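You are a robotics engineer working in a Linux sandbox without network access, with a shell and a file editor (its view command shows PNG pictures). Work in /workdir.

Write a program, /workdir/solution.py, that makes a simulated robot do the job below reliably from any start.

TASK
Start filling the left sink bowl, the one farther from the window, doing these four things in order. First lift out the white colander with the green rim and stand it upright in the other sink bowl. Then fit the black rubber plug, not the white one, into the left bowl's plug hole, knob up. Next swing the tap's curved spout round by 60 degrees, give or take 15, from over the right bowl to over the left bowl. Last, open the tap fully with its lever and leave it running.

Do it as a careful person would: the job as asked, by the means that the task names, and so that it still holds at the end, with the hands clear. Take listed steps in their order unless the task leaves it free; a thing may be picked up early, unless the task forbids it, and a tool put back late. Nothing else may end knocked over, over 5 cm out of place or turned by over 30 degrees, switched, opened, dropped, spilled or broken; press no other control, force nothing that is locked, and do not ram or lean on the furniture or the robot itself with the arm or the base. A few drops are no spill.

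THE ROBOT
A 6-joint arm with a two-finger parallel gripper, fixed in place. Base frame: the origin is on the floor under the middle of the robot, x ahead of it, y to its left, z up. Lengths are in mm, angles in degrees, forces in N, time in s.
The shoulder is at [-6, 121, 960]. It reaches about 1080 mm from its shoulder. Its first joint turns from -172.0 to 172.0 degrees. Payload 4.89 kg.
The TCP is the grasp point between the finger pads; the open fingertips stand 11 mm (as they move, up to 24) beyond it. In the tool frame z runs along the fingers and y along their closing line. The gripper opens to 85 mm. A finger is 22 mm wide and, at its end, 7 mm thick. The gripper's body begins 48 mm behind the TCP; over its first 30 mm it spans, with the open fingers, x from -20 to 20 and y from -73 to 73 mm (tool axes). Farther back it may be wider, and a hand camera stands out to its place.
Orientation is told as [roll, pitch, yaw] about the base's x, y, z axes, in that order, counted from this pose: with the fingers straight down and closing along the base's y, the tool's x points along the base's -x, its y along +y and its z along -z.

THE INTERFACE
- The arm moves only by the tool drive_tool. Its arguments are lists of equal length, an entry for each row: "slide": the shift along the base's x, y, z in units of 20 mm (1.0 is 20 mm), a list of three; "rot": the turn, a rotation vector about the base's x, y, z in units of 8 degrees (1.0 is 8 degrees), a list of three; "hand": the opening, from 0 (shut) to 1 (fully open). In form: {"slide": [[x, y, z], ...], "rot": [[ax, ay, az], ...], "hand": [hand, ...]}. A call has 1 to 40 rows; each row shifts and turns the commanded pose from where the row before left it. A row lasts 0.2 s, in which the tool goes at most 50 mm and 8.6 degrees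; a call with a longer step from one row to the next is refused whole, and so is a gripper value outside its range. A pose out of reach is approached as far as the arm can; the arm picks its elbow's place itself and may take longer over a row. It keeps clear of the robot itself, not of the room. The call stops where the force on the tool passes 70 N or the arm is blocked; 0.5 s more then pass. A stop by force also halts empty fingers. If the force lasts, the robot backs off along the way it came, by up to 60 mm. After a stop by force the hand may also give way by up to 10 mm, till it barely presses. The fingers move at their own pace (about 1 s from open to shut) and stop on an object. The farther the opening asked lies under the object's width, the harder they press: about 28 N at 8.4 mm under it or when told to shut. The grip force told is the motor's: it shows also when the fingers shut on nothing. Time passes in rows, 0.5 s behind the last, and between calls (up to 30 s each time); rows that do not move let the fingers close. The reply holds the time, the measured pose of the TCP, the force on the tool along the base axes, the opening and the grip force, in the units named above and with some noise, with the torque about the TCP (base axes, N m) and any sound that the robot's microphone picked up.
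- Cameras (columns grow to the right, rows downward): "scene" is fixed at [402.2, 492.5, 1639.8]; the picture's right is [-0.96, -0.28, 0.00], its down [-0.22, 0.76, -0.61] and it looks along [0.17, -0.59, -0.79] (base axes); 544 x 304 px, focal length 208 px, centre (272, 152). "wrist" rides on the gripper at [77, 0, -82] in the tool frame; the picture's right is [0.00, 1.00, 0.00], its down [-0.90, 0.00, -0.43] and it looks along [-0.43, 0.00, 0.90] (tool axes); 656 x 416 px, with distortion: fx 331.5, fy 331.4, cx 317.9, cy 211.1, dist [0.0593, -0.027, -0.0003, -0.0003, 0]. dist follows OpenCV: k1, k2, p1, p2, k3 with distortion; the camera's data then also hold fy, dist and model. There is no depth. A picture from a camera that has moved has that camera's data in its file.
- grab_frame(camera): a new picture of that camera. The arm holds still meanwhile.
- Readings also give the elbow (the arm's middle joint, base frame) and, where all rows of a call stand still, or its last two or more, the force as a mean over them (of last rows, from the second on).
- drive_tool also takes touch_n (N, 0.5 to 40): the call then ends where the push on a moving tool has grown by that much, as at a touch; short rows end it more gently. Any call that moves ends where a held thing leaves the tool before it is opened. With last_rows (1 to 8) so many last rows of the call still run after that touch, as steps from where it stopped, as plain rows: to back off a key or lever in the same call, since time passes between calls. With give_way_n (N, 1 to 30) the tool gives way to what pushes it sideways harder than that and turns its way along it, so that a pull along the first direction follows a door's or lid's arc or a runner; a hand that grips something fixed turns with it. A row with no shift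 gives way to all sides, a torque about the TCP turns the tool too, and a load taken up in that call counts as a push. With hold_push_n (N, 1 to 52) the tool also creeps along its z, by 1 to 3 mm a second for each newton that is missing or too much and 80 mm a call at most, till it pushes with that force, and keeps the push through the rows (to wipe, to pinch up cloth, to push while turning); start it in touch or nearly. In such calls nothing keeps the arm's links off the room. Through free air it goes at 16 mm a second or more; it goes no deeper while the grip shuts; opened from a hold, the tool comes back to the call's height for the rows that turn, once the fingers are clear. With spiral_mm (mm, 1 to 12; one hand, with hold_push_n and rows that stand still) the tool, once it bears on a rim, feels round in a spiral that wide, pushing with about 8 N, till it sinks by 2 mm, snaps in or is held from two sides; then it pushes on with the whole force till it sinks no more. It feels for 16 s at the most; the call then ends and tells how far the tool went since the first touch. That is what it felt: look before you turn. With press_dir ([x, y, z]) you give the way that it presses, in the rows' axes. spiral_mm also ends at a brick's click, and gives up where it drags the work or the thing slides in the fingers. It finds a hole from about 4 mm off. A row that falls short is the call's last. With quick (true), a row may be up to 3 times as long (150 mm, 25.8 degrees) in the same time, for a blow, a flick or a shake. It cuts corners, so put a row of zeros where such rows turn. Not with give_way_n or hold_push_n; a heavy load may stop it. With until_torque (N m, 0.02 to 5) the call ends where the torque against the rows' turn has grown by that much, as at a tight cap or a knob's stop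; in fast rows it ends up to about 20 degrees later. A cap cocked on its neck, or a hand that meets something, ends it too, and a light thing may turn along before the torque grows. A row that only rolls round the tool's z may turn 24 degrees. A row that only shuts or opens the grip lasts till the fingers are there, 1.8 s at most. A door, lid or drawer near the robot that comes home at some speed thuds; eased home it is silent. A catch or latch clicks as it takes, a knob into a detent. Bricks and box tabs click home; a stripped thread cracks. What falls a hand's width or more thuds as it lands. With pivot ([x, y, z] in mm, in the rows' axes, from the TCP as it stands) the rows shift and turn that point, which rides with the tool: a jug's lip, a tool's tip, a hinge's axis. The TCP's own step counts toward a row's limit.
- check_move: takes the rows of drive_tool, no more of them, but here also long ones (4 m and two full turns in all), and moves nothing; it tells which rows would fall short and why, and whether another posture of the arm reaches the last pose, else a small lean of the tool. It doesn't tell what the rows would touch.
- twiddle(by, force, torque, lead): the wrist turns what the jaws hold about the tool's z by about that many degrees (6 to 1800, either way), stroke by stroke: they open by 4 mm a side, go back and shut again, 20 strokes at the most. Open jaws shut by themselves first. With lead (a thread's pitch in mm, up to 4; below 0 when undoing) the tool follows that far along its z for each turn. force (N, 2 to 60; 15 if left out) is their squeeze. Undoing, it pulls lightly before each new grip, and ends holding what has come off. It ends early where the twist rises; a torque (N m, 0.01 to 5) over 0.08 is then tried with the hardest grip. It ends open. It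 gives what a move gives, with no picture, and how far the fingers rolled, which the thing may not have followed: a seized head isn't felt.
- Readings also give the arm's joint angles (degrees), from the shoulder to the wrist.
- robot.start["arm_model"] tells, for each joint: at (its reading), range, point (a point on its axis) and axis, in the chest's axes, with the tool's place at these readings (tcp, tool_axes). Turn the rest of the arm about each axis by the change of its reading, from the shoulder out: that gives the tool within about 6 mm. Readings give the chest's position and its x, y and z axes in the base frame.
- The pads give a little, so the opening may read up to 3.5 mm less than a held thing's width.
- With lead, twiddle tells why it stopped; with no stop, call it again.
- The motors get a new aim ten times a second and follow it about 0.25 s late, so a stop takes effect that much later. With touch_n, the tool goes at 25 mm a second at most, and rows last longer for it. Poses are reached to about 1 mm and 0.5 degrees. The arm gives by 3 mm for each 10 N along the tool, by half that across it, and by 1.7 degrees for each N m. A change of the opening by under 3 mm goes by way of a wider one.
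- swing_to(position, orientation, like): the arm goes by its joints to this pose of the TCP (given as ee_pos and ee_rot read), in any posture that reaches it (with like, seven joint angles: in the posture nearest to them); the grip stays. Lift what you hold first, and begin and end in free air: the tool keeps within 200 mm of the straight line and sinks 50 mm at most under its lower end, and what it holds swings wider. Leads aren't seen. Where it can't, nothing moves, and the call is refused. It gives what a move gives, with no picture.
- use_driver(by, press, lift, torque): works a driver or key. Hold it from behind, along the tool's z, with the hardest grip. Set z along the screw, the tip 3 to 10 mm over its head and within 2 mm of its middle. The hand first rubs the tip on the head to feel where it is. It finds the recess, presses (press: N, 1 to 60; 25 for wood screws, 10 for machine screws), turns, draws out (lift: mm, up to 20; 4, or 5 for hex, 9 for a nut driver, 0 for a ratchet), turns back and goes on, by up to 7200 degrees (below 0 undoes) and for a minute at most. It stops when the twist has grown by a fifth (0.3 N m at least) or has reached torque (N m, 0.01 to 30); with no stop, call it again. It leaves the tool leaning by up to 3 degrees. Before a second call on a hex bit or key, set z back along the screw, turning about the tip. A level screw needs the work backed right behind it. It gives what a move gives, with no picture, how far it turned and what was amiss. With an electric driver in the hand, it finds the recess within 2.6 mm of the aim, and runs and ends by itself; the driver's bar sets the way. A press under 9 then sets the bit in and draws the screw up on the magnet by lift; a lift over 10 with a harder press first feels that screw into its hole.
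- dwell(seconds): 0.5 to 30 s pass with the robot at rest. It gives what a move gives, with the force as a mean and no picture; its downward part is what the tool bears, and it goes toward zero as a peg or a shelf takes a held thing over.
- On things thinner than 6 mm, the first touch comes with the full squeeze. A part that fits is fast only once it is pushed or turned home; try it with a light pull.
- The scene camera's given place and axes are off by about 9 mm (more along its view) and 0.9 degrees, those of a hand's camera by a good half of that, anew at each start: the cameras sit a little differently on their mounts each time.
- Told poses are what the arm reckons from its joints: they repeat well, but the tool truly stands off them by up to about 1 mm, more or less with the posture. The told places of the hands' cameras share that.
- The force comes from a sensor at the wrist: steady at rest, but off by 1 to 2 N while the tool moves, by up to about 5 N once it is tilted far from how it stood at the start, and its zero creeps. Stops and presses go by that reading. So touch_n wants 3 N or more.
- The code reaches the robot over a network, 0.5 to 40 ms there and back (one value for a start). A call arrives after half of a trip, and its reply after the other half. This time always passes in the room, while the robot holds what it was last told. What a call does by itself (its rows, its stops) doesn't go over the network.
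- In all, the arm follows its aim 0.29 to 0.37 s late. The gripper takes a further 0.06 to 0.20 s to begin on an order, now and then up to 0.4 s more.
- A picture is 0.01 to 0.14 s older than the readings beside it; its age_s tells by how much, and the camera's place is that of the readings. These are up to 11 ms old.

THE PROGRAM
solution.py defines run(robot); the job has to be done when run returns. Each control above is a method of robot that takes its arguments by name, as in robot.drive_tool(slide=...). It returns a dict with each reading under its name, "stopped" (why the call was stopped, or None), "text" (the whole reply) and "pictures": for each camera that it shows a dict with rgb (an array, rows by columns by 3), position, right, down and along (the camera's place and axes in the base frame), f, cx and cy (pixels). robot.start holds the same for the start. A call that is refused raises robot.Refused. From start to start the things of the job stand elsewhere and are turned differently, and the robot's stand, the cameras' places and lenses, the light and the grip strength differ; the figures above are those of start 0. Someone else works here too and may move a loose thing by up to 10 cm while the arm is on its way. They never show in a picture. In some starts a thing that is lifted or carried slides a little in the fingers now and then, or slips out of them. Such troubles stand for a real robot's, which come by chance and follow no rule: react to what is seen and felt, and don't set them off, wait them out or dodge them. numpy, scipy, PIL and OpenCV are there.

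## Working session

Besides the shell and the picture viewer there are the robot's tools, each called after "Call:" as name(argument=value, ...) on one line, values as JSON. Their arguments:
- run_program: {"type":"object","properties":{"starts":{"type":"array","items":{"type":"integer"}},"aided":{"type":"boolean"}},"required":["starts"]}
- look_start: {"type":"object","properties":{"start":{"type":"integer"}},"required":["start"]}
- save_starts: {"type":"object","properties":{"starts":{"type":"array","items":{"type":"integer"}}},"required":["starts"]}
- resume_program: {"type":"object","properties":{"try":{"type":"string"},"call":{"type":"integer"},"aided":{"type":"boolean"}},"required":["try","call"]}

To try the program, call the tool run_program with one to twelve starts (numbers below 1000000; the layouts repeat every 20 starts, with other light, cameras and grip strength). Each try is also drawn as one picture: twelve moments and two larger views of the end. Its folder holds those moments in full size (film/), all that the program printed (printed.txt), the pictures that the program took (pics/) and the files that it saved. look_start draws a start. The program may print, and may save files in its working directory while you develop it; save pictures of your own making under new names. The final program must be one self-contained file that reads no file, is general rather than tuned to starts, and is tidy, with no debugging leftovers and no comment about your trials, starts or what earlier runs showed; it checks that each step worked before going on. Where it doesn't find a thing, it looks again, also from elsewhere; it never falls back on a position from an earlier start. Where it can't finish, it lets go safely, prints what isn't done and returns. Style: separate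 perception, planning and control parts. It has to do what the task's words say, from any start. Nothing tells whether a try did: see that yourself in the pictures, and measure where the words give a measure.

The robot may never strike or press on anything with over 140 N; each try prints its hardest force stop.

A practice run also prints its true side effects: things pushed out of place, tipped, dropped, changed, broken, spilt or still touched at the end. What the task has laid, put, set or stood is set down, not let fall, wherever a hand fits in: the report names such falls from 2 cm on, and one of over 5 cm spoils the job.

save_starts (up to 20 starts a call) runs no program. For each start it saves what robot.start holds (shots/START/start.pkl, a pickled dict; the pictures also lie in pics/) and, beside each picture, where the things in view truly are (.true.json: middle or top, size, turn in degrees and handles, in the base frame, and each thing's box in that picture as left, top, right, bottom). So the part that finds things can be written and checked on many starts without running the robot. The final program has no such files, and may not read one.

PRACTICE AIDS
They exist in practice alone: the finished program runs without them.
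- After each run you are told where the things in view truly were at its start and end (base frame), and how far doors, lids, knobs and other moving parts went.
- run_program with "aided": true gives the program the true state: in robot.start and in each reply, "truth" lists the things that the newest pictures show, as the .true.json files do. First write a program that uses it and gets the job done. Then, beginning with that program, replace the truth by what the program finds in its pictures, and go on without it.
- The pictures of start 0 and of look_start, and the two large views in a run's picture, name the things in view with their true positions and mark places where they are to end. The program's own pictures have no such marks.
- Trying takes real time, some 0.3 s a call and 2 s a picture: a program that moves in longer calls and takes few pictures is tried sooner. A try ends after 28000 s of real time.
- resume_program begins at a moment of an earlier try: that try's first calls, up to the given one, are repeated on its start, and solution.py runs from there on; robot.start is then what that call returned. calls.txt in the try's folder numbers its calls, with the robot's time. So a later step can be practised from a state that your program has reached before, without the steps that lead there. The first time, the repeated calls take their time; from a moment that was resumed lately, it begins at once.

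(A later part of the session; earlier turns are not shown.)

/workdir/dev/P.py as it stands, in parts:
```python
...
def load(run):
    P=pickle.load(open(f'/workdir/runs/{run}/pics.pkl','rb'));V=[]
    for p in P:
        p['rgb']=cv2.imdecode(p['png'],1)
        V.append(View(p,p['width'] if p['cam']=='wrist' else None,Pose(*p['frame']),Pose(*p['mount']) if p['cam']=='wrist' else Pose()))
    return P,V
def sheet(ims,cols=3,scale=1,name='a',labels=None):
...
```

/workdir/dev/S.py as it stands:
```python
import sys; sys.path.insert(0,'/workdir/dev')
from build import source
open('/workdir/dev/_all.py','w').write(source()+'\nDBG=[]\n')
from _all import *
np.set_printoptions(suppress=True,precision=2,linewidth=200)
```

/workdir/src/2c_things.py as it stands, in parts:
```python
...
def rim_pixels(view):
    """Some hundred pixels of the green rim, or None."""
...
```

Call:
run_program(starts=[1,2,3,4,5,6,7,8,9,10], aided=true)

```text
start 1: the program ran to its end; ended at 155 s after 103 calls; force stops 0; side effects: none; picture: runs/009_start1/film.png
truly, at the start (base frame, mm): colander middle [264.0, 901.0, 797.0], turned -45.0 degrees; right sink bowl top [482.0, 701.0, 755.0], turned -45.0 degrees; sink plug middle [-17.0, 769.0, 913.0], turned -136.0 degrees; left plug hole top [285.0, 940.0, 749.0], turned -45.0 degrees; tap spout middle [495.0, 861.0, 1091.0], turned to 62.0 degrees (shut 0.0, open 62.0); tap lever middle [504.0, 907.0, 994.0], turned to -0.0 degrees (shut 0.0, open 28.0)
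truly, at the end (base frame, mm): colander middle [472.0, 694.0, 797.0], turned -49.0 degrees; right sink bowl top [482.0, 701.0, 755.0], turned -45.0 degrees; sink plug middle [-17.0, 769.0, 913.0], turned -136.0 degrees; left plug hole top [285.0, 940.0, 749.0], turned -45.0 degrees; tap spout middle [495.0, 861.0, 1091.0], turned to 62.0 degrees (shut 0.0, open 62.0); tap lever middle [504.0, 907.0, 994.0], turned to -0.0 degrees (shut 0.0, open 28.0); rubber glove middle [86.0, 1055.0, 924.0]; rubber glove middle [44.0, 1120.0, 914.0]
truly, parts that move: tap spout turns from 0 (shut) to 62 (open) degrees: 62 at the start, 62 to 62 on the way, 62 at the end; tap lever turns from 0 (shut) to 28 (open) degrees: -0 at the start, -0 to -0 on the way, -0 at the end
Setback: the hand has no room at the plug's knob
Setback: the hand has no room at the plug's knob
Setback: the hand has no room at the plug's knob
Setback: the hand has no room at the plug's knob
Setback: the hand has no room at the plug's knob
Setback: the hand has no room at the plug's knob
Setback: the hand has no room at the plug's knob
Setback: the hand has no room at the plug's knob
Stopped: the hand has no room at the plug's knob. Not done: fit the black plug; swing the spout over the left bowl; open the tap.

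start 2: the program ran to its end; ended at 170 s after 101 calls; force stops 0; side effects: none; picture: runs/009_start2/film.png
truly, at the start (base frame, mm): colander middle [872.0, -166.0, 797.0], turned -37.0 degrees; right sink bowl top [630.0, -412.0, 755.0], turned -135.0 degrees; sink plug middle [593.0, 100.0, 913.0], turned -3.0 degrees; left plug hole top [869.0, -214.0, 749.0], turned -135.0 degrees; tap spout middle [790.0, -424.0, 1091.0], turned to 62.0 degrees (shut 0.0, open 62.0); tap lever middle [836.0, -433.0, 994.0], turned to -0.0 degrees (shut 0.0, open 28.0)
truly, at the end (base frame, mm): colander middle [625.0, -401.0, 797.0], turned -27.0 degrees; right sink bowl top [630.0, -412.0, 755.0], turned -135.0 degrees; sink plug middle [871.0, -214.0, 762.0], turned -28.0 degrees; left plug hole top [869.0, -214.0, 749.0], turned -135.0 degrees; tap spout middle [836.0, -363.0, 1091.0], turned to 3.8 degrees (shut 0.0, open 62.0); tap lever middle [837.0, -429.0, 1000.0], turned to 28.0 degrees (shut 0.0, open 28.0); sink plug middle [352.0, -228.0, 913.0], turned -135.0 degrees; white plate middle [566.0, -619.0, 999.0], turned -128.0 degrees
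truly, parts that move: tap spout turns from 0 (shut) to 62 (open) degrees: 62 at the start, 3.8 to 62 on the way, 3.8 at the end; tap lever turns from 0 (shut) to 28 (open) degrees: -0 at the start, -0 to 28 on the way, 28 at the end; disinfectant pump slides from 0 (shut) to 9 (open) mm: -0 at the start, -0 to -0 on the way, -0 at the end
Done: open the tap

start 3: the program ran to its end; ended at 3 s after 2 calls; force stops 0; side effects: none; picture: runs/009_start3/film.png
truly, at the start (base frame, mm): colander middle [769.0, -197.0, 797.0], turned 127.0 degrees; right sink bowl top [524.0, -447.0, 755.0], turned -135.0 degrees; sink plug middle [515.0, -20.0, 913.0], turned 94.0 degrees; left plug hole top [763.0, -250.0, 749.0], turned -135.0 degrees; tap spout middle [684.0, -459.0, 1091.0], turned to 62.0 degrees (shut 0.0, open 62.0); tap lever middle [730.0, -469.0, 994.0], turned to -0.0 degrees (shut 0.0, open 28.0); sink plug middle [264.0, -245.0, 913.0], turned -135.0 degrees; white plate middle [460.0, -654.0, 999.0], turned -128.0 degrees; white plate middle [381.0, -733.0, 999.0], turned -130.0 degrees; dish rack middle [343.0, -685.0, 936.0], turned -135.0 degrees
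truly, at the end (base frame, mm): colander middle [769.0, -197.0, 797.0], turned 127.0 degrees; right sink bowl top [524.0, -447.0, 755.0], turned -135.0 degrees; sink plug middle [515.0, -20.0, 913.0], turned 94.0 degrees; left plug hole top [763.0, -250.0, 749.0], turned -135.0 degrees; tap spout middle [684.0, -459.0, 1091.0], turned to 62.0 degrees (shut 0.0, open 62.0); tap lever middle [730.0, -469.0, 994.0], turned to -0.0 degrees (shut 0.0, open 28.0); sink plug middle [264.0, -245.0, 913.0], turned -135.0 degrees
truly, parts that move: tap spout turns from 0 (shut) to 62 (open) degrees: 62 at the start, 62 to 62 on the way, 62 at the end; tap lever turns from 0 (shut) to 28 (open) degrees: -0 at the start, -0 to -0 on the way, -0 at the end
Stopped: a move ended early: out of reach. Not done: find the sink; stand the colander in the right bowl; fit the black plug; swing the spout over the left bowl; open the tap.

start 4: the program ran to its end; ended at 168 s after 101 calls; force stops 0; side effects: none; picture: runs/009_start4/film.png
truly, at the start (base frame, mm): colander middle [806.0, -308.0, 797.0], turned 18.0 degrees; right sink bowl top [559.0, -553.0, 755.0], turned -135.0 degrees; sink plug middle [579.0, -66.0, 913.0], turned 71.0 degrees; left plug hole top [799.0, -356.0, 749.0], turned -135.0 degrees; tap spout middle [719.0, -566.0, 1091.0], turned to 62.0 degrees (shut 0.0, open 62.0); tap lever middle [765.0, -575.0, 994.0], turned to -0.0 degrees (shut 0.0, open 28.0); sink plug middle [426.0, -225.0, 913.0], turned -135.0 degrees
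truly, at the end (base frame, mm): colander middle [566.0, -550.0, 797.0], turned 14.0 degrees; right sink bowl top [559.0, -553.0, 755.0], turned -135.0 degrees; sink plug middle [799.0, -356.0, 762.0], turned 51.0 degrees; left plug hole top [799.0, -356.0, 749.0], turned -135.0 degrees; tap spout middle [765.0, -504.0, 1091.0], turned to 3.5 degrees (shut 0.0, open 62.0); tap lever middle [767.0, -570.0, 1000.0], turned to 28.0 degrees (shut 0.0, open 28.0); white plate middle [495.0, -760.0, 999.0], turned -128.0 degrees
truly, parts that move: tap spout turns from 0 (shut) to 62 (open) degrees: 62 at the start, 3.5 to 62 on the way, 3.5 at the end; tap lever turns from 0 (shut) to 28 (open) degrees: -0 at the start, -0 to 28 on the way, 28 at the end; disinfectant pump slides from 0 (shut) to 9 (open) mm: -0 at the start, -0 to -0 on the way, -0 at the end
Done: open the tap

start 5: the program ran to its end; ended at 175 s after 108 calls; force stops 0; side effects: none; picture: runs/009_start5/film.png
truly, at the start (base frame, mm): colander middle [781.0, 486.0, 797.0], turned -59.0 degrees; right sink bowl top [787.0, 154.0, 755.0], turned -90.0 degrees; sink plug middle [458.0, 575.0, 913.0], turned -158.0 degrees; left plug hole top [817.0, 463.0, 749.0], turned -90.0 degrees; tap spout middle [909.0, 258.0, 1091.0], turned to 62.0 degrees (shut 0.0, open 62.0); tap lever middle [948.0, 285.0, 994.0], turned to -0.0 degrees (shut 0.0, open 28.0); sink plug middle [460.0, 227.0, 913.0], turned -90.0 degrees
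truly, at the end (base frame, mm): colander middle [773.0, 156.0, 797.0], turned -44.0 degrees; right sink bowl top [787.0, 154.0, 755.0], turned -90.0 degrees; sink plug middle [818.0, 463.0, 762.0], turned 177.0 degrees; left plug hole top [817.0, 463.0, 749.0], turned -90.0 degrees; tap spout middle [898.0, 334.0, 1091.0], turned to 4.0 degrees (shut 0.0, open 62.0); tap lever middle [945.0, 289.0, 1000.0], turned to 28.0 degrees (shut 0.0, open 28.0); sink plug middle [460.0, 227.0, 913.0], turned -90.0 degrees; white plate middle [888.0, -38.0, 999.0], turned -83.0 degrees
truly, parts that move: tap spout turns from 0 (shut) to 62 (open) degrees: 62 at the start, 4 to 62 on the way, 4 at the end; tap lever turns from 0 (shut) to 28 (open) degrees: -0 at the start, -0 to 28 on the way, 28 at the end
Setback: the colander is no longer where it was
Done: open the tap

start 6: the program ran to its end; ended at 244 s after 149 calls; force stops 0; side effects: none; picture: runs/009_start6/film.png
truly, at the start (base frame, mm): colander middle [860.0, 425.0, 797.0], turned -92.0 degrees; right sink bowl top [787.0, 104.0, 755.0], turned -90.0 degrees; sink plug middle [487.0, 562.0, 913.0], turned -116.0 degrees; left plug hole top [817.0, 413.0, 749.0], turned -90.0 degrees; tap spout middle [909.0, 209.0, 1091.0], turned to 62.0 degrees (shut 0.0, open 62.0); tap lever middle [948.0, 235.0, 994.0], turned to -0.0 degrees (shut 0.0, open 28.0)
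truly, at the end (base frame, mm): colander middle [757.0, 107.0, 797.0], turned -99.0 degrees; right sink bowl top [787.0, 104.0, 755.0], turned -90.0 degrees; sink plug middle [818.0, 412.0, 763.0], turned -141.0 degrees; left plug hole top [817.0, 413.0, 749.0], turned -90.0 degrees; tap spout middle [897.0, 283.0, 1091.0], turned to 4.6 degrees (shut 0.0, open 62.0); tap lever middle [945.0, 239.0, 1000.0], turned to 28.0 degrees (shut 0.0, open 28.0); sink plug middle [460.0, 248.0, 913.0], turned -90.0 degrees; white plate middle [888.0, -87.0, 999.0], turned -83.0 degrees
truly, parts that move: tap spout turns from 0 (shut) to 62 (open) degrees: 62 at the start, 4.6 to 62.3 on the way, 4.6 at the end; tap lever turns from 0 (shut) to 28 (open) degrees: -0 at the start, -0 to 28 on the way, 28 at the end
Setback: the colander is no longer where it was
Setback: held like this, the colander does not go into the right bowl
Setback: a move ended early: out of reach
Done: open the tap

start 7: the program ran to its end; ended at 166 s after 101 calls; force stops 0; side effects: none; picture: runs/009_start7/film.png
truly, at the start (base frame, mm): colander middle [724.0, -229.0, 797.0], turned -135.0 degrees; right sink bowl top [524.0, -447.0, 755.0], turned -135.0 degrees; sink plug middle [408.0, -42.0, 913.0], turned 139.0 degrees; left plug hole top [763.0, -250.0, 749.0], turned -135.0 degrees; tap spout middle [684.0, -459.0, 1091.0], turned to 62.0 degrees (shut 0.0, open 62.0); tap lever middle [730.0, -469.0, 994.0], turned to -0.0 degrees (shut 0.0, open 28.0)
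truly, at the end (base frame, mm): colander middle [526.0, -443.0, 797.0], turned -141.0 degrees; right sink bowl top [524.0, -447.0, 755.0], turned -135.0 degrees; sink plug middle [764.0, -251.0, 763.0], turned 129.0 degrees; left plug hole top [763.0, -250.0, 749.0], turned -135.0 degrees; tap spout middle [730.0, -398.0, 1091.0], turned to 3.3 degrees (shut 0.0, open 62.0); tap lever middle [731.0, -464.0, 1000.0], turned to 28.0 degrees (shut 0.0, open 28.0); sink plug middle [207.0, -303.0, 913.0], turned -135.0 degrees; white plate middle [460.0, -654.0, 999.0], turned -128.0 degrees
truly, parts that move: tap spout turns from 0 (shut) to 62 (open) degrees: 62 at the start, 3.3 to 62 on the way, 3.3 at the end; tap lever turns from 0 (shut) to 28 (open) degrees: -0 at the start, -0 to 28 on the way, 28 at the end; disinfectant pump slides from 0 (shut) to 9 (open) mm: -0 at the start, -0 to -0 on the way, -0 at the end
Done: open the tap

start 8: the program ran to its end; ended at 194 s after 113 calls; force stops 0; side effects: none; picture: runs/009_start8/film.png
truly, at the start (base frame, mm): colander middle [439.0, -896.0, 797.0], turned -11.0 degrees; right sink bowl top [154.0, -837.0, 755.0], turned 180.0 degrees; sink plug middle [697.0, -577.0, 913.0], turned 108.0 degrees; left plug hole top [463.0, -867.0, 749.0], turned 180.0 degrees; tap spout middle [259.0, -959.0, 1091.0], turned to 62.0 degrees (shut 0.0, open 62.0); tap lever middle [285.0, -998.0, 994.0], turned to -0.0 degrees (shut 0.0, open 28.0); sink plug middle [297.0, -510.0, 913.0], turned 180.0 degrees
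truly, at the end (base frame, mm): colander middle [159.0, -826.0, 797.0], turned 15.0 degrees; right sink bowl top [154.0, -837.0, 755.0], turned 180.0 degrees; sink plug middle [463.0, -868.0, 763.0], turned 102.0 degrees; left plug hole top [463.0, -867.0, 749.0], turned 180.0 degrees; tap spout middle [332.0, -947.0, 1091.0], turned to 5.1 degrees (shut 0.0, open 62.0); tap lever middle [289.0, -995.0, 1000.0], turned to 28.0 degrees (shut 0.0, open 28.0); sink plug middle [297.0, -510.0, 913.0], turned 180.0 degrees; white plate middle [-37.0, -938.0, 999.0], turned -173.0 degrees
truly, parts that move: tap spout turns from 0 (shut) to 62 (open) degrees: 62 at the start, 5.1 to 62.8 on the way, 5.1 at the end; tap lever turns from 0 (shut) to 28 (open) degrees: -0 at the start, -0 to 28 on the way, 28 at the end
Setback: a move ended early: stopped in row 8: the held thing left the tool; the commanded pose is now the measured one
Done: open the tap

start 9: the program ran to its end; ended at 216 s after 125 calls; force stops 0; side effects: none; picture: runs/009_start9/film.png
truly, at the start (base frame, mm): colander middle [733.0, 490.0, 797.0], turned -56.0 degrees; right sink bowl top [687.0, 154.0, 755.0], turned -90.0 degrees; sink plug middle [296.0, 457.0, 913.0], turned 157.0 degrees; left plug hole top [717.0, 463.0, 749.0], turned -90.0 degrees; tap spout middle [809.0, 258.0, 1091.0], turned to 62.0 degrees (shut 0.0, open 62.0); tap lever middle [848.0, 285.0, 994.0], turned to -0.0 degrees (shut 0.0, open 28.0); sink plug middle [360.0, 119.0, 913.0], turned -90.0 degrees
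truly, at the end (base frame, mm): colander middle [678.0, 159.0, 797.0], turned -46.0 degrees; right sink bowl top [687.0, 154.0, 755.0], turned -90.0 degrees; sink plug middle [715.0, 464.0, 762.0], turned 137.0 degrees; left plug hole top [717.0, 463.0, 749.0], turned -90.0 degrees; tap spout middle [797.0, 333.0, 1091.0], turned to 4.5 degrees (shut 0.0, open 62.0); tap lever middle [845.0, 289.0, 1000.0], turned to 28.0 degrees (shut 0.0, open 28.0); sink plug middle [360.0, 119.0, 913.0], turned -90.0 degrees; white plate middle [788.0, -38.0, 999.0], turned -83.0 degrees
truly, parts that move: tap spout turns from 0 (shut) to 62 (open) degrees: 62 at the start, 4.4 to 62 on the way, 4.5 at the end; tap lever turns from 0 (shut) to 28 (open) degrees: -0 at the start, -0 to 28 on the way, 28 at the end; disinfectant pump slides from 0 (shut) to 9 (open) mm: -0 at the start, -0 to -0 on the way, -0 at the end
Setback: the colander is no longer where it was
Setback: held like this, the colander does not go into the right bowl
Done: open the tap

start 10: the program ran to its end; ended at 165 s after 103 calls; force stops 0; side effects: none; picture: runs/009_start10/film.png
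truly, at the start (base frame, mm): colander middle [833.0, 391.0, 797.0], turned -17.0 degrees; right sink bowl top [837.0, 54.0, 755.0], turned -90.0 degrees; sink plug middle [438.0, 317.0, 913.0], turned -179.0 degrees; left plug hole top [867.0, 363.0, 749.0], turned -90.0 degrees; tap spout middle [959.0, 158.0, 1091.0], turned to 62.0 degrees (shut 0.0, open 62.0); tap lever middle [998.0, 185.0, 994.0], turned to -0.0 degrees (shut 0.0, open 28.0)
truly, at the end (base frame, mm): colander middle [829.0, 73.0, 797.0], turned -4.0 degrees; right sink bowl top [837.0, 54.0, 755.0], turned -90.0 degrees; sink plug middle [868.0, 363.0, 763.0], turned 165.0 degrees; left plug hole top [867.0, 363.0, 749.0], turned -90.0 degrees; tap spout middle [946.0, 230.0, 1091.0], turned to 7.2 degrees (shut 0.0, open 62.0); tap lever middle [998.0, 185.0, 994.0], turned to -0.0 degrees (shut 0.0, open 28.0); sink plug middle [510.0, 2.0, 913.0], turned -90.0 degrees
truly, parts that move: tap spout turns from 0 (shut) to 62 (open) degrees: 62 at the start, 7.2 to 66.2 on the way, 7.2 at the end; tap lever turns from 0 (shut) to 28 (open) degrees: -0 at the start, -0 to -0 on the way, -0 at the end; disinfectant pump slides from 0 (shut) to 9 (open) mm: -0 at the start, -0 to -0 on the way, -0 at the end
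Setback: the spout has not come round over the left bowl
Setback: the spout has not come round over the left bowl
Setback: the spout has not come round over the left bowl
Stopped: the spout has not come round over the left bowl. Not done: swing the spout over the left bowl; open the tap.
```

```bash
cd /workdir; for s in 1 2 3 4 5 6 7 8 9 10; do echo "== $s"; grep -E "^(mount|sink fit|  angle|  drain|seat at|knob off|stand at|lever felt|  water|  held|cpu)" runs/009_start$s/log.txt | cut -c1-110 | sed 's/array//g' | tr '\n' ';'; echo; done; cat runs/009_start3/log.txt
```

```text
== 1
mount [ 0.22 -3.5  -8.01  0.19 -0.08 -0.1 ] 447 [68, 68, 43, 139, 62, 68] 0.05;mount [ 0.22 -3.52 -7.69  0.19 -0.1  -0.07] 521 [5, 8, 11, 14, 70, 70, 52, 147, 71, 76] 0.06;sink fit 0.57 [ 0.6 -3.2  0. ];  angle 218.1 0.5 next 0.02;stand at [ 1.  -0.3  1.7];  drain [-151.3  154.3  749. ] 0.94;cpu 8;
== 2
mount [-1.43 -2.35 -5.52  0.3  -0.16  0.23] 362 [52, 53, 28, 128, 48, 54] 0.07;mount [-1.44 -2.33 -5.47  0.31 -0.16  0.23] 405 [61, 62, 35, 141, 50, 57] 0.07;sink fit 0.56 [  1.5 -10.    0. ];  angle 218.9 0.48 next 0.02;stand at [-0.4 -0.9  2.4];  drain [-151.2  152.8  749. ] 0.92;  held [ 3.   0.3 32.8] change [([-0.7,  0.3,  0.4]), ([ 0. , -1.2, -0. ])];  held [ 3.8  0.3 32.8] change [([0.2, 0.3, 0.3]), ([-0. , -0.5,  0. ])];  held [ 3.5  0.4 32.7] change [([-0.2,  0.4,  0.2]), ([-0.1, -1. ,  0. ])];seat at [ 0.1 -0.1  0.3];knob off [0.6 1.  0.8];  angle 219.1 0.49 next 0.03;  angle 160.7 0.38 next 0.04;lever felt 30.0 True;  angle 28.6 0.27 next 0.08;  water 53 1.16;cpu 4;
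== 3
cpu 1;
== 4
mount [ -6.9    3.07 -11.88   0.11  -0.11   0.42] 312 [40, 40, 20, 124, 43, 47] 0.08;mount [ -6.95   3.09 -11.8    0.12  -0.1    0.41] 375 [49, 52, 33, 133, 51, 59] 0.07;sink fit 0.58 [ -7.2 -14.9   0. ];  angle 218.0 0.48 next -0.01;stand at [-0.2 -0.4 10.6];  drain [-151.1  154.3  749. ] 0.93;  held [ 2.8  0.5 32.1] change [([-0.3,  0.5, -0.6]), ([ 0.1, -2.5, -0. ])];  held [ 1.4  1.5 33.8] change [([-1.7,  1.5,  1.2]), ([ 0.7, -3.7, -0.1])];  held [ 3.3  0.2 33.5] change [([0.1, 0.2, 0.8]), ([-0.4, -2.3,  0.1])];seat at [-0.4 -0.4  0.1];knob off [0.  0.2 1.1];  angle 217.9 0.47 next -0.0;  angle 159.9 0.43 next 0.02;lever felt 31.0 True;  angle 28.9 0.21 next 0.04;  water 48 1.21;cpu 4;
== 5
mount [-1.18 -1.73 -3.68  0.07  0.    0.23] 464 [74, 74, 50, 128, 71, 78] 0.13;mount [-1.21 -1.74 -3.66  0.07  0.01  0.23] 465 [71, 71, 54, 128, 73, 79] 0.12;sink fit 0.57 [-6.6 -1.5  0. ];  angle 217.9 0.46 next 0.01;stand at [-1.6 -0.2  4.2];  drain [-151.4  155.6  749. ] 0.9;  held [ 1.6  0.2 33.2] change [([-0.7,  0.2,  0.3]), ([ 0.1, -1.1, -0. ])];  held [ 0.4  1.2 32.7] change [([-2. ,  1.2, -0.2]), ([ 0.5, -1.5, -0.1])];  held [ 2.3 -0.1 32.3] change [([-0. , -0.1, -0.6]), ([-0.2, -0.1,  0. ])];seat at [-0.8  0.1  0.2];knob off [0.6 0.7 1.2];  angle 218.1 0.47 next 0.01;  angle 160.4 0.5 next 0.04;lever felt 32.0 True;  angle 28.9 0.14 next 0.05;  water 47 1.17;cpu 5;
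== 6
mount [-4.71 -2.93  3.09  0.03 -0.25  0.24] 434 [72, 72, 41, 119, 65, 65] 0.06;mount [-4.75 -2.97  3.06  0.03 -0.24  0.24] 405 [69, 69, 43, 104, 58, 62] 0.05;sink fit 0.54 [-21.    6.6   0. ];  angle 219.2 0.66 next 0.09;stand at [ 0.4  1.2 20.3];  drain [-151.1  154.5  749. ] 0.91;  held [ 3.4 -0.1 32.7] change [([ 0.2, -0.1, -0.5]), ([ 0.2,  0.4, -0. ])];  held [ 1.   0.5 33.5] change [([-2.2,  0.5,  0.3]), ([ 0.3, -4. , -0.1])];seat at [-0.3 -0.1  0.5];knob off [ 0.3 -1.   2.5];  angle 219.2 0.67 next 0.1;  angle 161.1 0.48 next 0.05;lever felt 32.0 True;  angle 28.7 0.11 next 0.06;  water 45 1.01;cpu 6;
== 7
mount [-3.78  7.57 -3.49  0.05  0.04 -0.07] 422 [72, 84, 44, 134, 39, 54] 0.08;mount [-3.8   7.67 -3.51  0.08  0.05 -0.09] 450 [76, 84, 43, 137, 51, 59] 0.06;sink fit 0.56 [-8.3 -7.9  0. ];  angle 217.7 0.53 next 0.0;stand at [ 2.7 -0.8  7. ];  drain [-151.2  155.   749. ] 0.94;  held [ 2.9 -0.9 33.1] change [([-0.5, -0.9,  0.1]), ([-0. , -1.7,  0. ])];  held [ 2.  -0.  34.1] change [([-1.4, -0. ,  1.1]), ([ 0.8, -1.8, -0.1])];  held [ 3.8 -1.  33.7] change [([ 0.4, -1. ,  0.7]), ([-0.6, -4.2,  0.1])];seat at [0.4 0.2 0.5];knob off [ 1.3 -0.5  1.6];  angle 217.8 0.52 next 0.0;  angle 159.1 0.46 next -0.01;lever felt 31.0 True;  angle 29.8 0.2 next 0.08;  water 48 1.2;cpu 4;
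== 8
mount [ 0.92  0.52 -0.14  0.49  0.3   0.39] 514 [87, 87, 49, 153, 68, 73] 0.08;mount [ 0.93  0.52 -0.13  0.48  0.3   0.39] 518 [90, 90, 51, 153, 67, 72] 0.07;sink fit 0.58 [-6.1 -4.9  0. ];  angle 219.1 0.56 next 0.09;stand at [-0.4 -0.6  1.9];  drain [-150.7  153.5  749. ] 0.89;  held [ 5.5 -1.5 35.6] change [([-0.8, -1.5,  1.7]), ([-0.4, -0.5,  0.2])];  held [ 4.2  0.1 33.9] change [([-2.1,  0.1,  0. ]), ([ 0.6, -2.3, -0.2])];  held [ 5.9 -1.4 34.9] change [([-0.3, -1.4,  1.1]), ([-0.3, -0.5,  0.1])];seat at [-0.8  0.2  0.4];knob off [ 1.5  0.1 -0.7];  angle 219.2 0.57 next 0.1;  angle 162.0 0.5 next 0.02;lever felt 31.0 True;  angle 27.9 0.22 next 0.03;  water 60 1.23;cpu 5;
== 9
mount [ 3.    5.58 -4.83  0.08 -0.17  0.51] 360 [55, 55, 26, 131, 45, 50] 0.1;mount [ 2.99  5.59 -4.88  0.08 -0.16  0.52] 351 [56, 57, 26, 126, 41, 47] 0.08;sink fit 0.6 [4.5 1.6 0. ];  angle 218.6 0.47 next 0.02;stand at [-1.8 -0.3 11.7];  drain [-151.9  155.1  749. ] 0.87;  held [ 3.4  1.3 32.4] change [([ 0.1,  1.3, -0.4]), ([ 0.3,  0.7, -0. ])];  held [ 2.5  2.  32. ] change [([-0.8,  2. , -0.8]), ([ 0.9,  0.2, -0.2])];  held [ 3.5  1.  31.3] change [([ 0.2,  1. , -1.6]), ([ 0.6,  0. , -0.1])];seat at [-0.2 -0.  -0.3];knob off [-1.4  0.6  1.1];  angle 219.0 0.48 next 0.03;  angle 161.1 0.48 next 0.01;lever felt 34.0 True;  angle 29.6 0.42 next 0.08;  water 60 1.1;cpu 5;
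== 10
mount [-2.05  1.41 -9.96  0.15  0.61  0.28] 415 [71, 76, 39, 137, 43, 54] 0.08;mount [-2.07  1.46 -9.94  0.16  0.62  0.28] 439 [78, 79, 40, 146, 45, 53] 0.07;sink fit 0.38 [-16.6  -5.5   0. ];  angle 226.2 0.33 next 0.04;stand at [0.6 1.  4.2];  drain [-152.1  139.5  749. ] 0.91;  held [ 2.9 -1.  32.8] change [([-0.7, -1. ,  0.3]), ([-0.2, -0.9,  0. ])];  held [ 1.6  0.5 33.4] change [([-2. ,  0.5,  0.9]), ([ 0.5, -3. , -0.1])];  held [ 3.7 -0.7 32.9] change [([ 0.1, -0.7,  0.4]), ([-0.2,  0. ,  0. ])];seat at [-0.1 -0.1  0.5];knob off [ 0.7 -0.2  1.5];  angle 226.2 0.32 next 0.02;  angle 171.4 0.49 next 0.0;  angle 171.4 0.5 next -0.0;  angle 171.4 0.51 next -0.0;cpu 5;
    > t2 n4  [-484.5, -398.4, 1243.0] F [0.1, -1.1, 0.0] w 85.1 el 85.9 nder [-185, 197, 797] t0 plug [-490, 141, 913] t0 out of reach, approached as far as the arm can: row 2 (row 2: the arm would meet the robot's body; short by 9.0 mm and 0.0 degrees)
Stopped: a move ended early: out of reach. Not done: find the sink; stand the colander in the right bowl; fit the black plug; swing the spout over the left bowl; open the tap.
    > t3 n10 {'touch_n': 20.0} [-484.8, -398.4, 1244.1] F [0.4, -0.7, 0.3] w 85.1 el 85.8 nder [-185, 197, 797] t0 plug [-490, 141, 913] t0 out of reach, approached as far as the arm can: row 1 (row 1: the arm would meet the robot's body; short by 4.0 mm and 0.0 degrees)
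cpu 1
```

```bash
cd /workdir && cat > dev/log.sh <<'E'
#!/bin/bash
# log.sh run from to [drop-pattern]
sed -n "/$2/,/$3/p" /workdir/runs/$1/log.txt | sed -E "s/${4:-XXX} \[[^]]*\] t[0-9]* ?//; s/(# pic [0-9]+) \[[^]]*\]/\1/; s/the force on the tool changed by as much as was asked/TOUCH/; s/'//g; s/, /,/g; s/^ +//" | grep -v '^chosen [0-4]\.' | cut -c1-260
E
chmod +x dev/log.sh; dev/log.sh 009_start6 'Done: find' 'Done: stand' plug
```

```text
Done: find the sink
> t25 n11  [-148.9,141.7,1060.6] F [-0.5,0.8,0.1] w 85.3 el 36.5 nder [-109,167,797] t0 
# pic 7 nder [-109,167,797] t0 
rim [-111.5  164.2  843.5] 1.4 1.0
> t28 n11  [-128.9,142.3,1020.5] F [-0.2,0.5,0.1] w 85.3 el 35.8 nder [-109,167,797] t0 
# pic 8 nder [-109,167,797] t0 
rim [-110.7  165.3  840.5] 0.9 1.0
> t32 n13  [-199.3,164.6,892.3] F [-0.8,0.2,0.4] w 40.5 el 65.5 nder [-160,191,797] t0 
# pic 9 nder [-160,191,797] t0 
rim [-160.4  189.9  838. ] 1.1 1.0
Setback: the colander is no longer where it was
> t34 n11 {touch_n: 20.0} [-211.4,163.2,942.2] F [-0.8,0.2,0.3] w 40.5 el 65.1 nder [-163,193,797] t0 
> t39 n19  [-145.0,146.0,1060.7] F [-0.3,0.3,0.4] w 40.5 el 33.9 nder [-163,193,797] t0 
# pic 10 nder [-163,193,797] t0 
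rim [-163.4  189.1  843.8] 2.1 1.0
> t42 n11  [-179.6,166.5,1020.6] F [-0.1,0.6,0.5] w 40.5 el 47.6 nder [-163,193,797] t0 
# pic 11 nder [-163,193,797] t0 
rim [-164.1  190.5  840.1] 0.9 0.99
> t45 n11  [-247.9,159.5,892.0] F [-0.6,0.4,0.8] w 40.5 el 77.6 nder [-163,193,797] t0 
# pic 12 nder [-163,193,797] t0 
rim [-165.   191.8  838.8] 0.7 1.0
> t48 n11 {touch_n: 6.0} [-236.7,163.7,837.8] F [0.1,0.3,0.8] w 40.5 el 77.3 nder [-163,193,797] t0 
> t50 n3  [-236.6,163.6,838.3] F [-0.1,0.9,2.3] w 2.7 el 77.6 nder [-165,189,798] t0 HELD[-1,65,57] 
> t51 n4  [-238.0,163.1,858.3] F [0.1,0.3,-0.9] w 2.7 el 77.1 nder [-167,189,817] t1 HELD[-1,64,57] 
# pic 13 nder [-167,189,817] t1 
rim [-177.6  184.1  867.7] 7.9 1.0
> t54 n9  [-239.7,162.2,1014.5] F [-0.7,0.1,-0.9] w 2.7 el 66.8 nder [-168,188,973] t1 HELD[-1,65,58] 
# pic 14 nder [-168,188,973] t1 
rim [-187.8  180.4 1034. ] 12.4 1.0
> t58 n16  [-247.6,-167.9,1007.7] F [-0.4,1.4,0.3] w 2.7 el 101.1 nder [-171,-137,981] t11 HELD[-1,64,58] 
# pic 15 nder [-171,-137,981] t11 
rim [-207.5 -156.2 1045.7] 4.5 1.0
chosen 12.0
> t60 n8  [-238.5,-162.4,906.8] F [-0.5,0.7,-0.4] w 2.7 el 107.5 nder [-162,-129,885] t16 HELD[-1,64,58] 
# pic 16 nder [-162,-129,885] t16 
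rim [-209.9 -158.5  953.5] 3.2 1.0
chosen inf
Setback: held like this,the colander does not go into the right bowl
> t64 n27 {touch_n: 4.0} [-239.3,-163.4,828.7] F [-0.5,0.4,-0.1] w 2.7 el 110.1 nder [-162,-131,807] t16 HELD[-1,64,57] stopped in row 18: TOUCH
> t66 n3  [-240.4,-163.4,828.9] F [-0.6,1.1,1.1] w 32.7 el 110.3 nder [-157,-127,801] t9 
> t69 n11 {touch_n: 20.0} [-260.2,-178.5,872.6] F [-0.3,0.7,0.0] w 32.7 el 112.7 nder [-165,-123,797] t0 
> t73 n17  [-209.4,-158.3,1059.6] F [-0.6,0.5,0.0] w 32.7 el 66.9 nder [-165,-123,797] t0 
# pic 17 nder [-165,-123,797] t0 
rim [-166.3 -125.2  840.1] 0.8 1.0
> t76 n11  [-224.8,-144.1,1019.9] F [-0.8,0.2,0.4] w 32.7 el 93.6 nder [-165,-123,797] t0 
# pic 18 nder [-165,-123,797] t0 
rim [-166.1 -124.4  838.6] 1.4 1.0
> t79 n9  [-249.9,-154.7,888.6] F [-0.7,0.1,0.9] w 40.0 el 101.5 nder [-165,-123,797] t0 
# pic 19 nder [-165,-123,797] t0 
rim [-165.9 -124.6  837.8] 0.7 1.0
> t82 n11 {touch_n: 6.0} [-237.6,-150.0,835.3] F [-0.5,0.1,0.7] w 40.0 el 101.3 nder [-165,-123,797] t0 
> t84 n3  [-237.6,-149.9,835.8] F [-0.9,0.7,1.7] w 4.9 el 101.5 nder [-166,-126,798] t1 HELD[-3,65,55] 
> t85 n4  [-237.8,-149.9,855.2] F [-0.4,0.6,-0.6] w 4.9 el 100.8 nder [-166,-126,816] t1 HELD[-3,65,56] 
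# pic 20 nder [-166,-126,816] t1 
rim [-169.9 -122.   866.9] 4.0 1.0
> t88 n9  [-238.3,-150.0,1008.9] F [-0.1,0.2,-0.6] w 4.1 el 91.0 nder [-166,-128,970] t2 HELD[-5,65,55] 
# pic 21 nder [-166,-128,970] t2 
rim [-178.3 -133.1 1027.3] 8.3 1.0
> t89 n4  [-256.2,-166.0,1005.1] F [-0.4,1.4,-0.2] w 4.1 el 98.7 nder [-181,-140,974] t9 HELD[-5,65,55] 
# pic 22 nder [-181,-140,974] t9 
rim [-186.7 -147.6 1027.9] 11.8 1.0
> t91 n6  [-270.2,-171.9,938.5] F [0.0,1.0,0.5] w 4.1 el 96.7 nder [-203,-148,892] t10 HELD[-4,64,55] 
# pic 23 nder [-203,-148,892] t10 
rim [-208.1 -156.3  954.6] 9.0 1.0
> t94 n8  [-256.5,-166.0,837.8] F [-1.8,0.9,3.8] w 4.1 el 106.6 nder [-183,-140,804] t9 HELD[-5,65,55] 
# pic 24 nder [-183,-140,804] t9 
rim [-208.  -156.2  871. ] 5.5 1.0
> t96 n6  [-244.3,-153.6,827.0] F [-8.7,-1.2,28.6] w 4.3 el 110.8 nder [-163,-140,806] t14 HELD[-6,66,53] 
Setback: a move ended early: out of reach
> t96 n11 {touch_n: 4.0} [-243.4,-153.1,827.3] F [-0.9,1.8,2.8] w 4.1 el 111.1 nder [-162,-140,806] t13 HELD[-6,65,54] stopped in row 2: TOUCH
> t98 n3  [-243.3,-153.6,826.6] F [-1.0,0.4,0.3] w 34.0 el 110.8 nder [-161,-130,797] t0 
> t101 n10 {touch_n: 20.0} [-262.7,-163.5,869.9] F [-0.7,0.2,0.0] w 34.0 el 112.9 nder [-162,-130,797] t0 
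> t105 n18  [-207.2,-155.9,1058.9] F [-0.7,0.7,-0.2] w 34.0 el 66.1 nder [-162,-130,797] t0 
# pic 25 nder [-162,-130,797] t0 
rim [-164.1 -131.3  840.6] 0.7 1.0
> t108 n11  [-222.9,-149.1,1019.1] F [-1.2,0.2,0.4] w 34.0 el 93.1 nder [-162,-130,797] t0 
# pic 26 nder [-162,-130,797] t0 
rim [-163.7 -130.9  838.4] 1.5 1.0
> t111 n10  [-251.0,-146.2,887.9] F [-1.1,0.1,1.5] w 40.0 el 101.4 nder [-162,-130,797] t0 
# pic 27 nder [-162,-130,797] t0 
rim [-163.5 -131.2  837.9] 0.7 1.0
> t114 n11 {touch_n: 6.0} [-239.1,-144.2,834.1] F [-0.8,0.3,0.5] w 40.0 el 101.4 nder [-162,-130,797] t0 
> t116 n3  [-239.2,-144.0,834.6] F [-0.9,0.8,2.6] w 5.1 el 101.7 nder [-164,-132,798] t0 HELD[-2,65,53] 
> t118 n4  [-240.4,-143.9,852.8] F [-0.6,0.0,-0.4] w 5.1 el 100.9 nder [-166,-132,815] t1 HELD[-1,64,54] 
# pic 28 nder [-166,-132,815] t1 
rim [-169.5 -124.6  866.1] 5.1 1.0
> t120 n9  [-241.5,-144.0,1006.7] F [-0.1,0.0,-0.3] w 5.1 el 90.9 nder [-167,-132,968] t2 HELD[-1,65,54] 
# pic 29 nder [-167,-132,968] t2 
rim [-168.4 -129.4 1021.2] 7.0 1.0
> t122 n4  [-272.5,-167.0,1009.9] F [-0.6,1.1,0.0] w 4.9 el 89.9 nder [-204,-158,961] t9 HELD[-2,64,55] 
# pic 30 nder [-204,-158,961] t9 
rim [-207.5 -157.5 1023.5] 13.6 1.0
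> t124 n8  [-259.6,-158.4,919.4] F [-0.6,0.4,0.7] w 4.9 el 103.6 nder [-184,-143,884] t9 HELD[-3,64,55] 
# pic 31 nder [-184,-143,884] t9 
rim [-187.8 -149.2  942.1] 11.0 1.0
> t126 n6  [-272.5,-162.1,853.0] F [-0.6,0.6,3.5] w 4.9 el 100.5 nder [-204,-149,805] t12 HELD[-3,65,54] 
# pic 32 nder [-204,-149,805] t12 
rim [-198.2 -150.3  864.4] 4.8 1.0
> t127 n3  [-271.4,-163.1,850.0] F [-1.9,4.3,14.5] w 5.7 el 99.5 nder [-203,-151,802] t9 HELD[-1,66,52] 
> t128 n19 {touch_n: 3.5} [-271.3,-163.2,850.2] F [0.4,1.3,3.9] w 4.9 el 100.2 nder [-203,-152,802] t9 HELD[-2,65,53] stopped in row 4: TOUCH
stand at [ 0.4  1.2 20.3]
> t131 n3  [-271.3,-163.0,850.5] F [-0.5,0.4,0.6] w 40.0 el 100.5 nder [-209,-152,797] t0 
> t133 n5  [-275.5,-165.2,903.9] F [-0.2,0.7,0.3] w 40.0 el 97.7 nder [-209,-152,797] t0 
> t137 n17  [-230.9,-155.3,1059.2] F [-0.5,0.5,0.6] w 40.0 el 71.1 nder [-209,-152,797] t0 
# pic 33 nder [-209,-152,797] t0 
rim [-211.4 -152.1  840.4] 0.8 1.0
> t140 n11  [-234.8,-164.5,1019.3] F [-1.1,0.6,0.1] w 40.0 el 86.3 nder [-209,-152,797] t0 
# pic 34 nder [-209,-152,797] t0 
rim [-211.3 -151.9  839.5] 1.7 1.0
Done: stand the colander in the right bowl
```

```bash
cd /workdir && cat > dev/t4.py <<'E'
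from P import *
ims=[]
for run,ids in (('009_start6',(12,13,14,16)),('009_start9',(13,14)),('009_start4',(11,14)),('009_start7',(14,))):
    P,V=load(run)
    for i in ids:
        im=P[i]['rgb'].copy();px=rim_pixels(V[i])
        for p in px: cv2.circle(im,p.tolist(),1,(255,0,0),-1)
        ims.append(im)
sheet(ims,3)
E
python3 dev/t4.py
```

```text
(no output)
```

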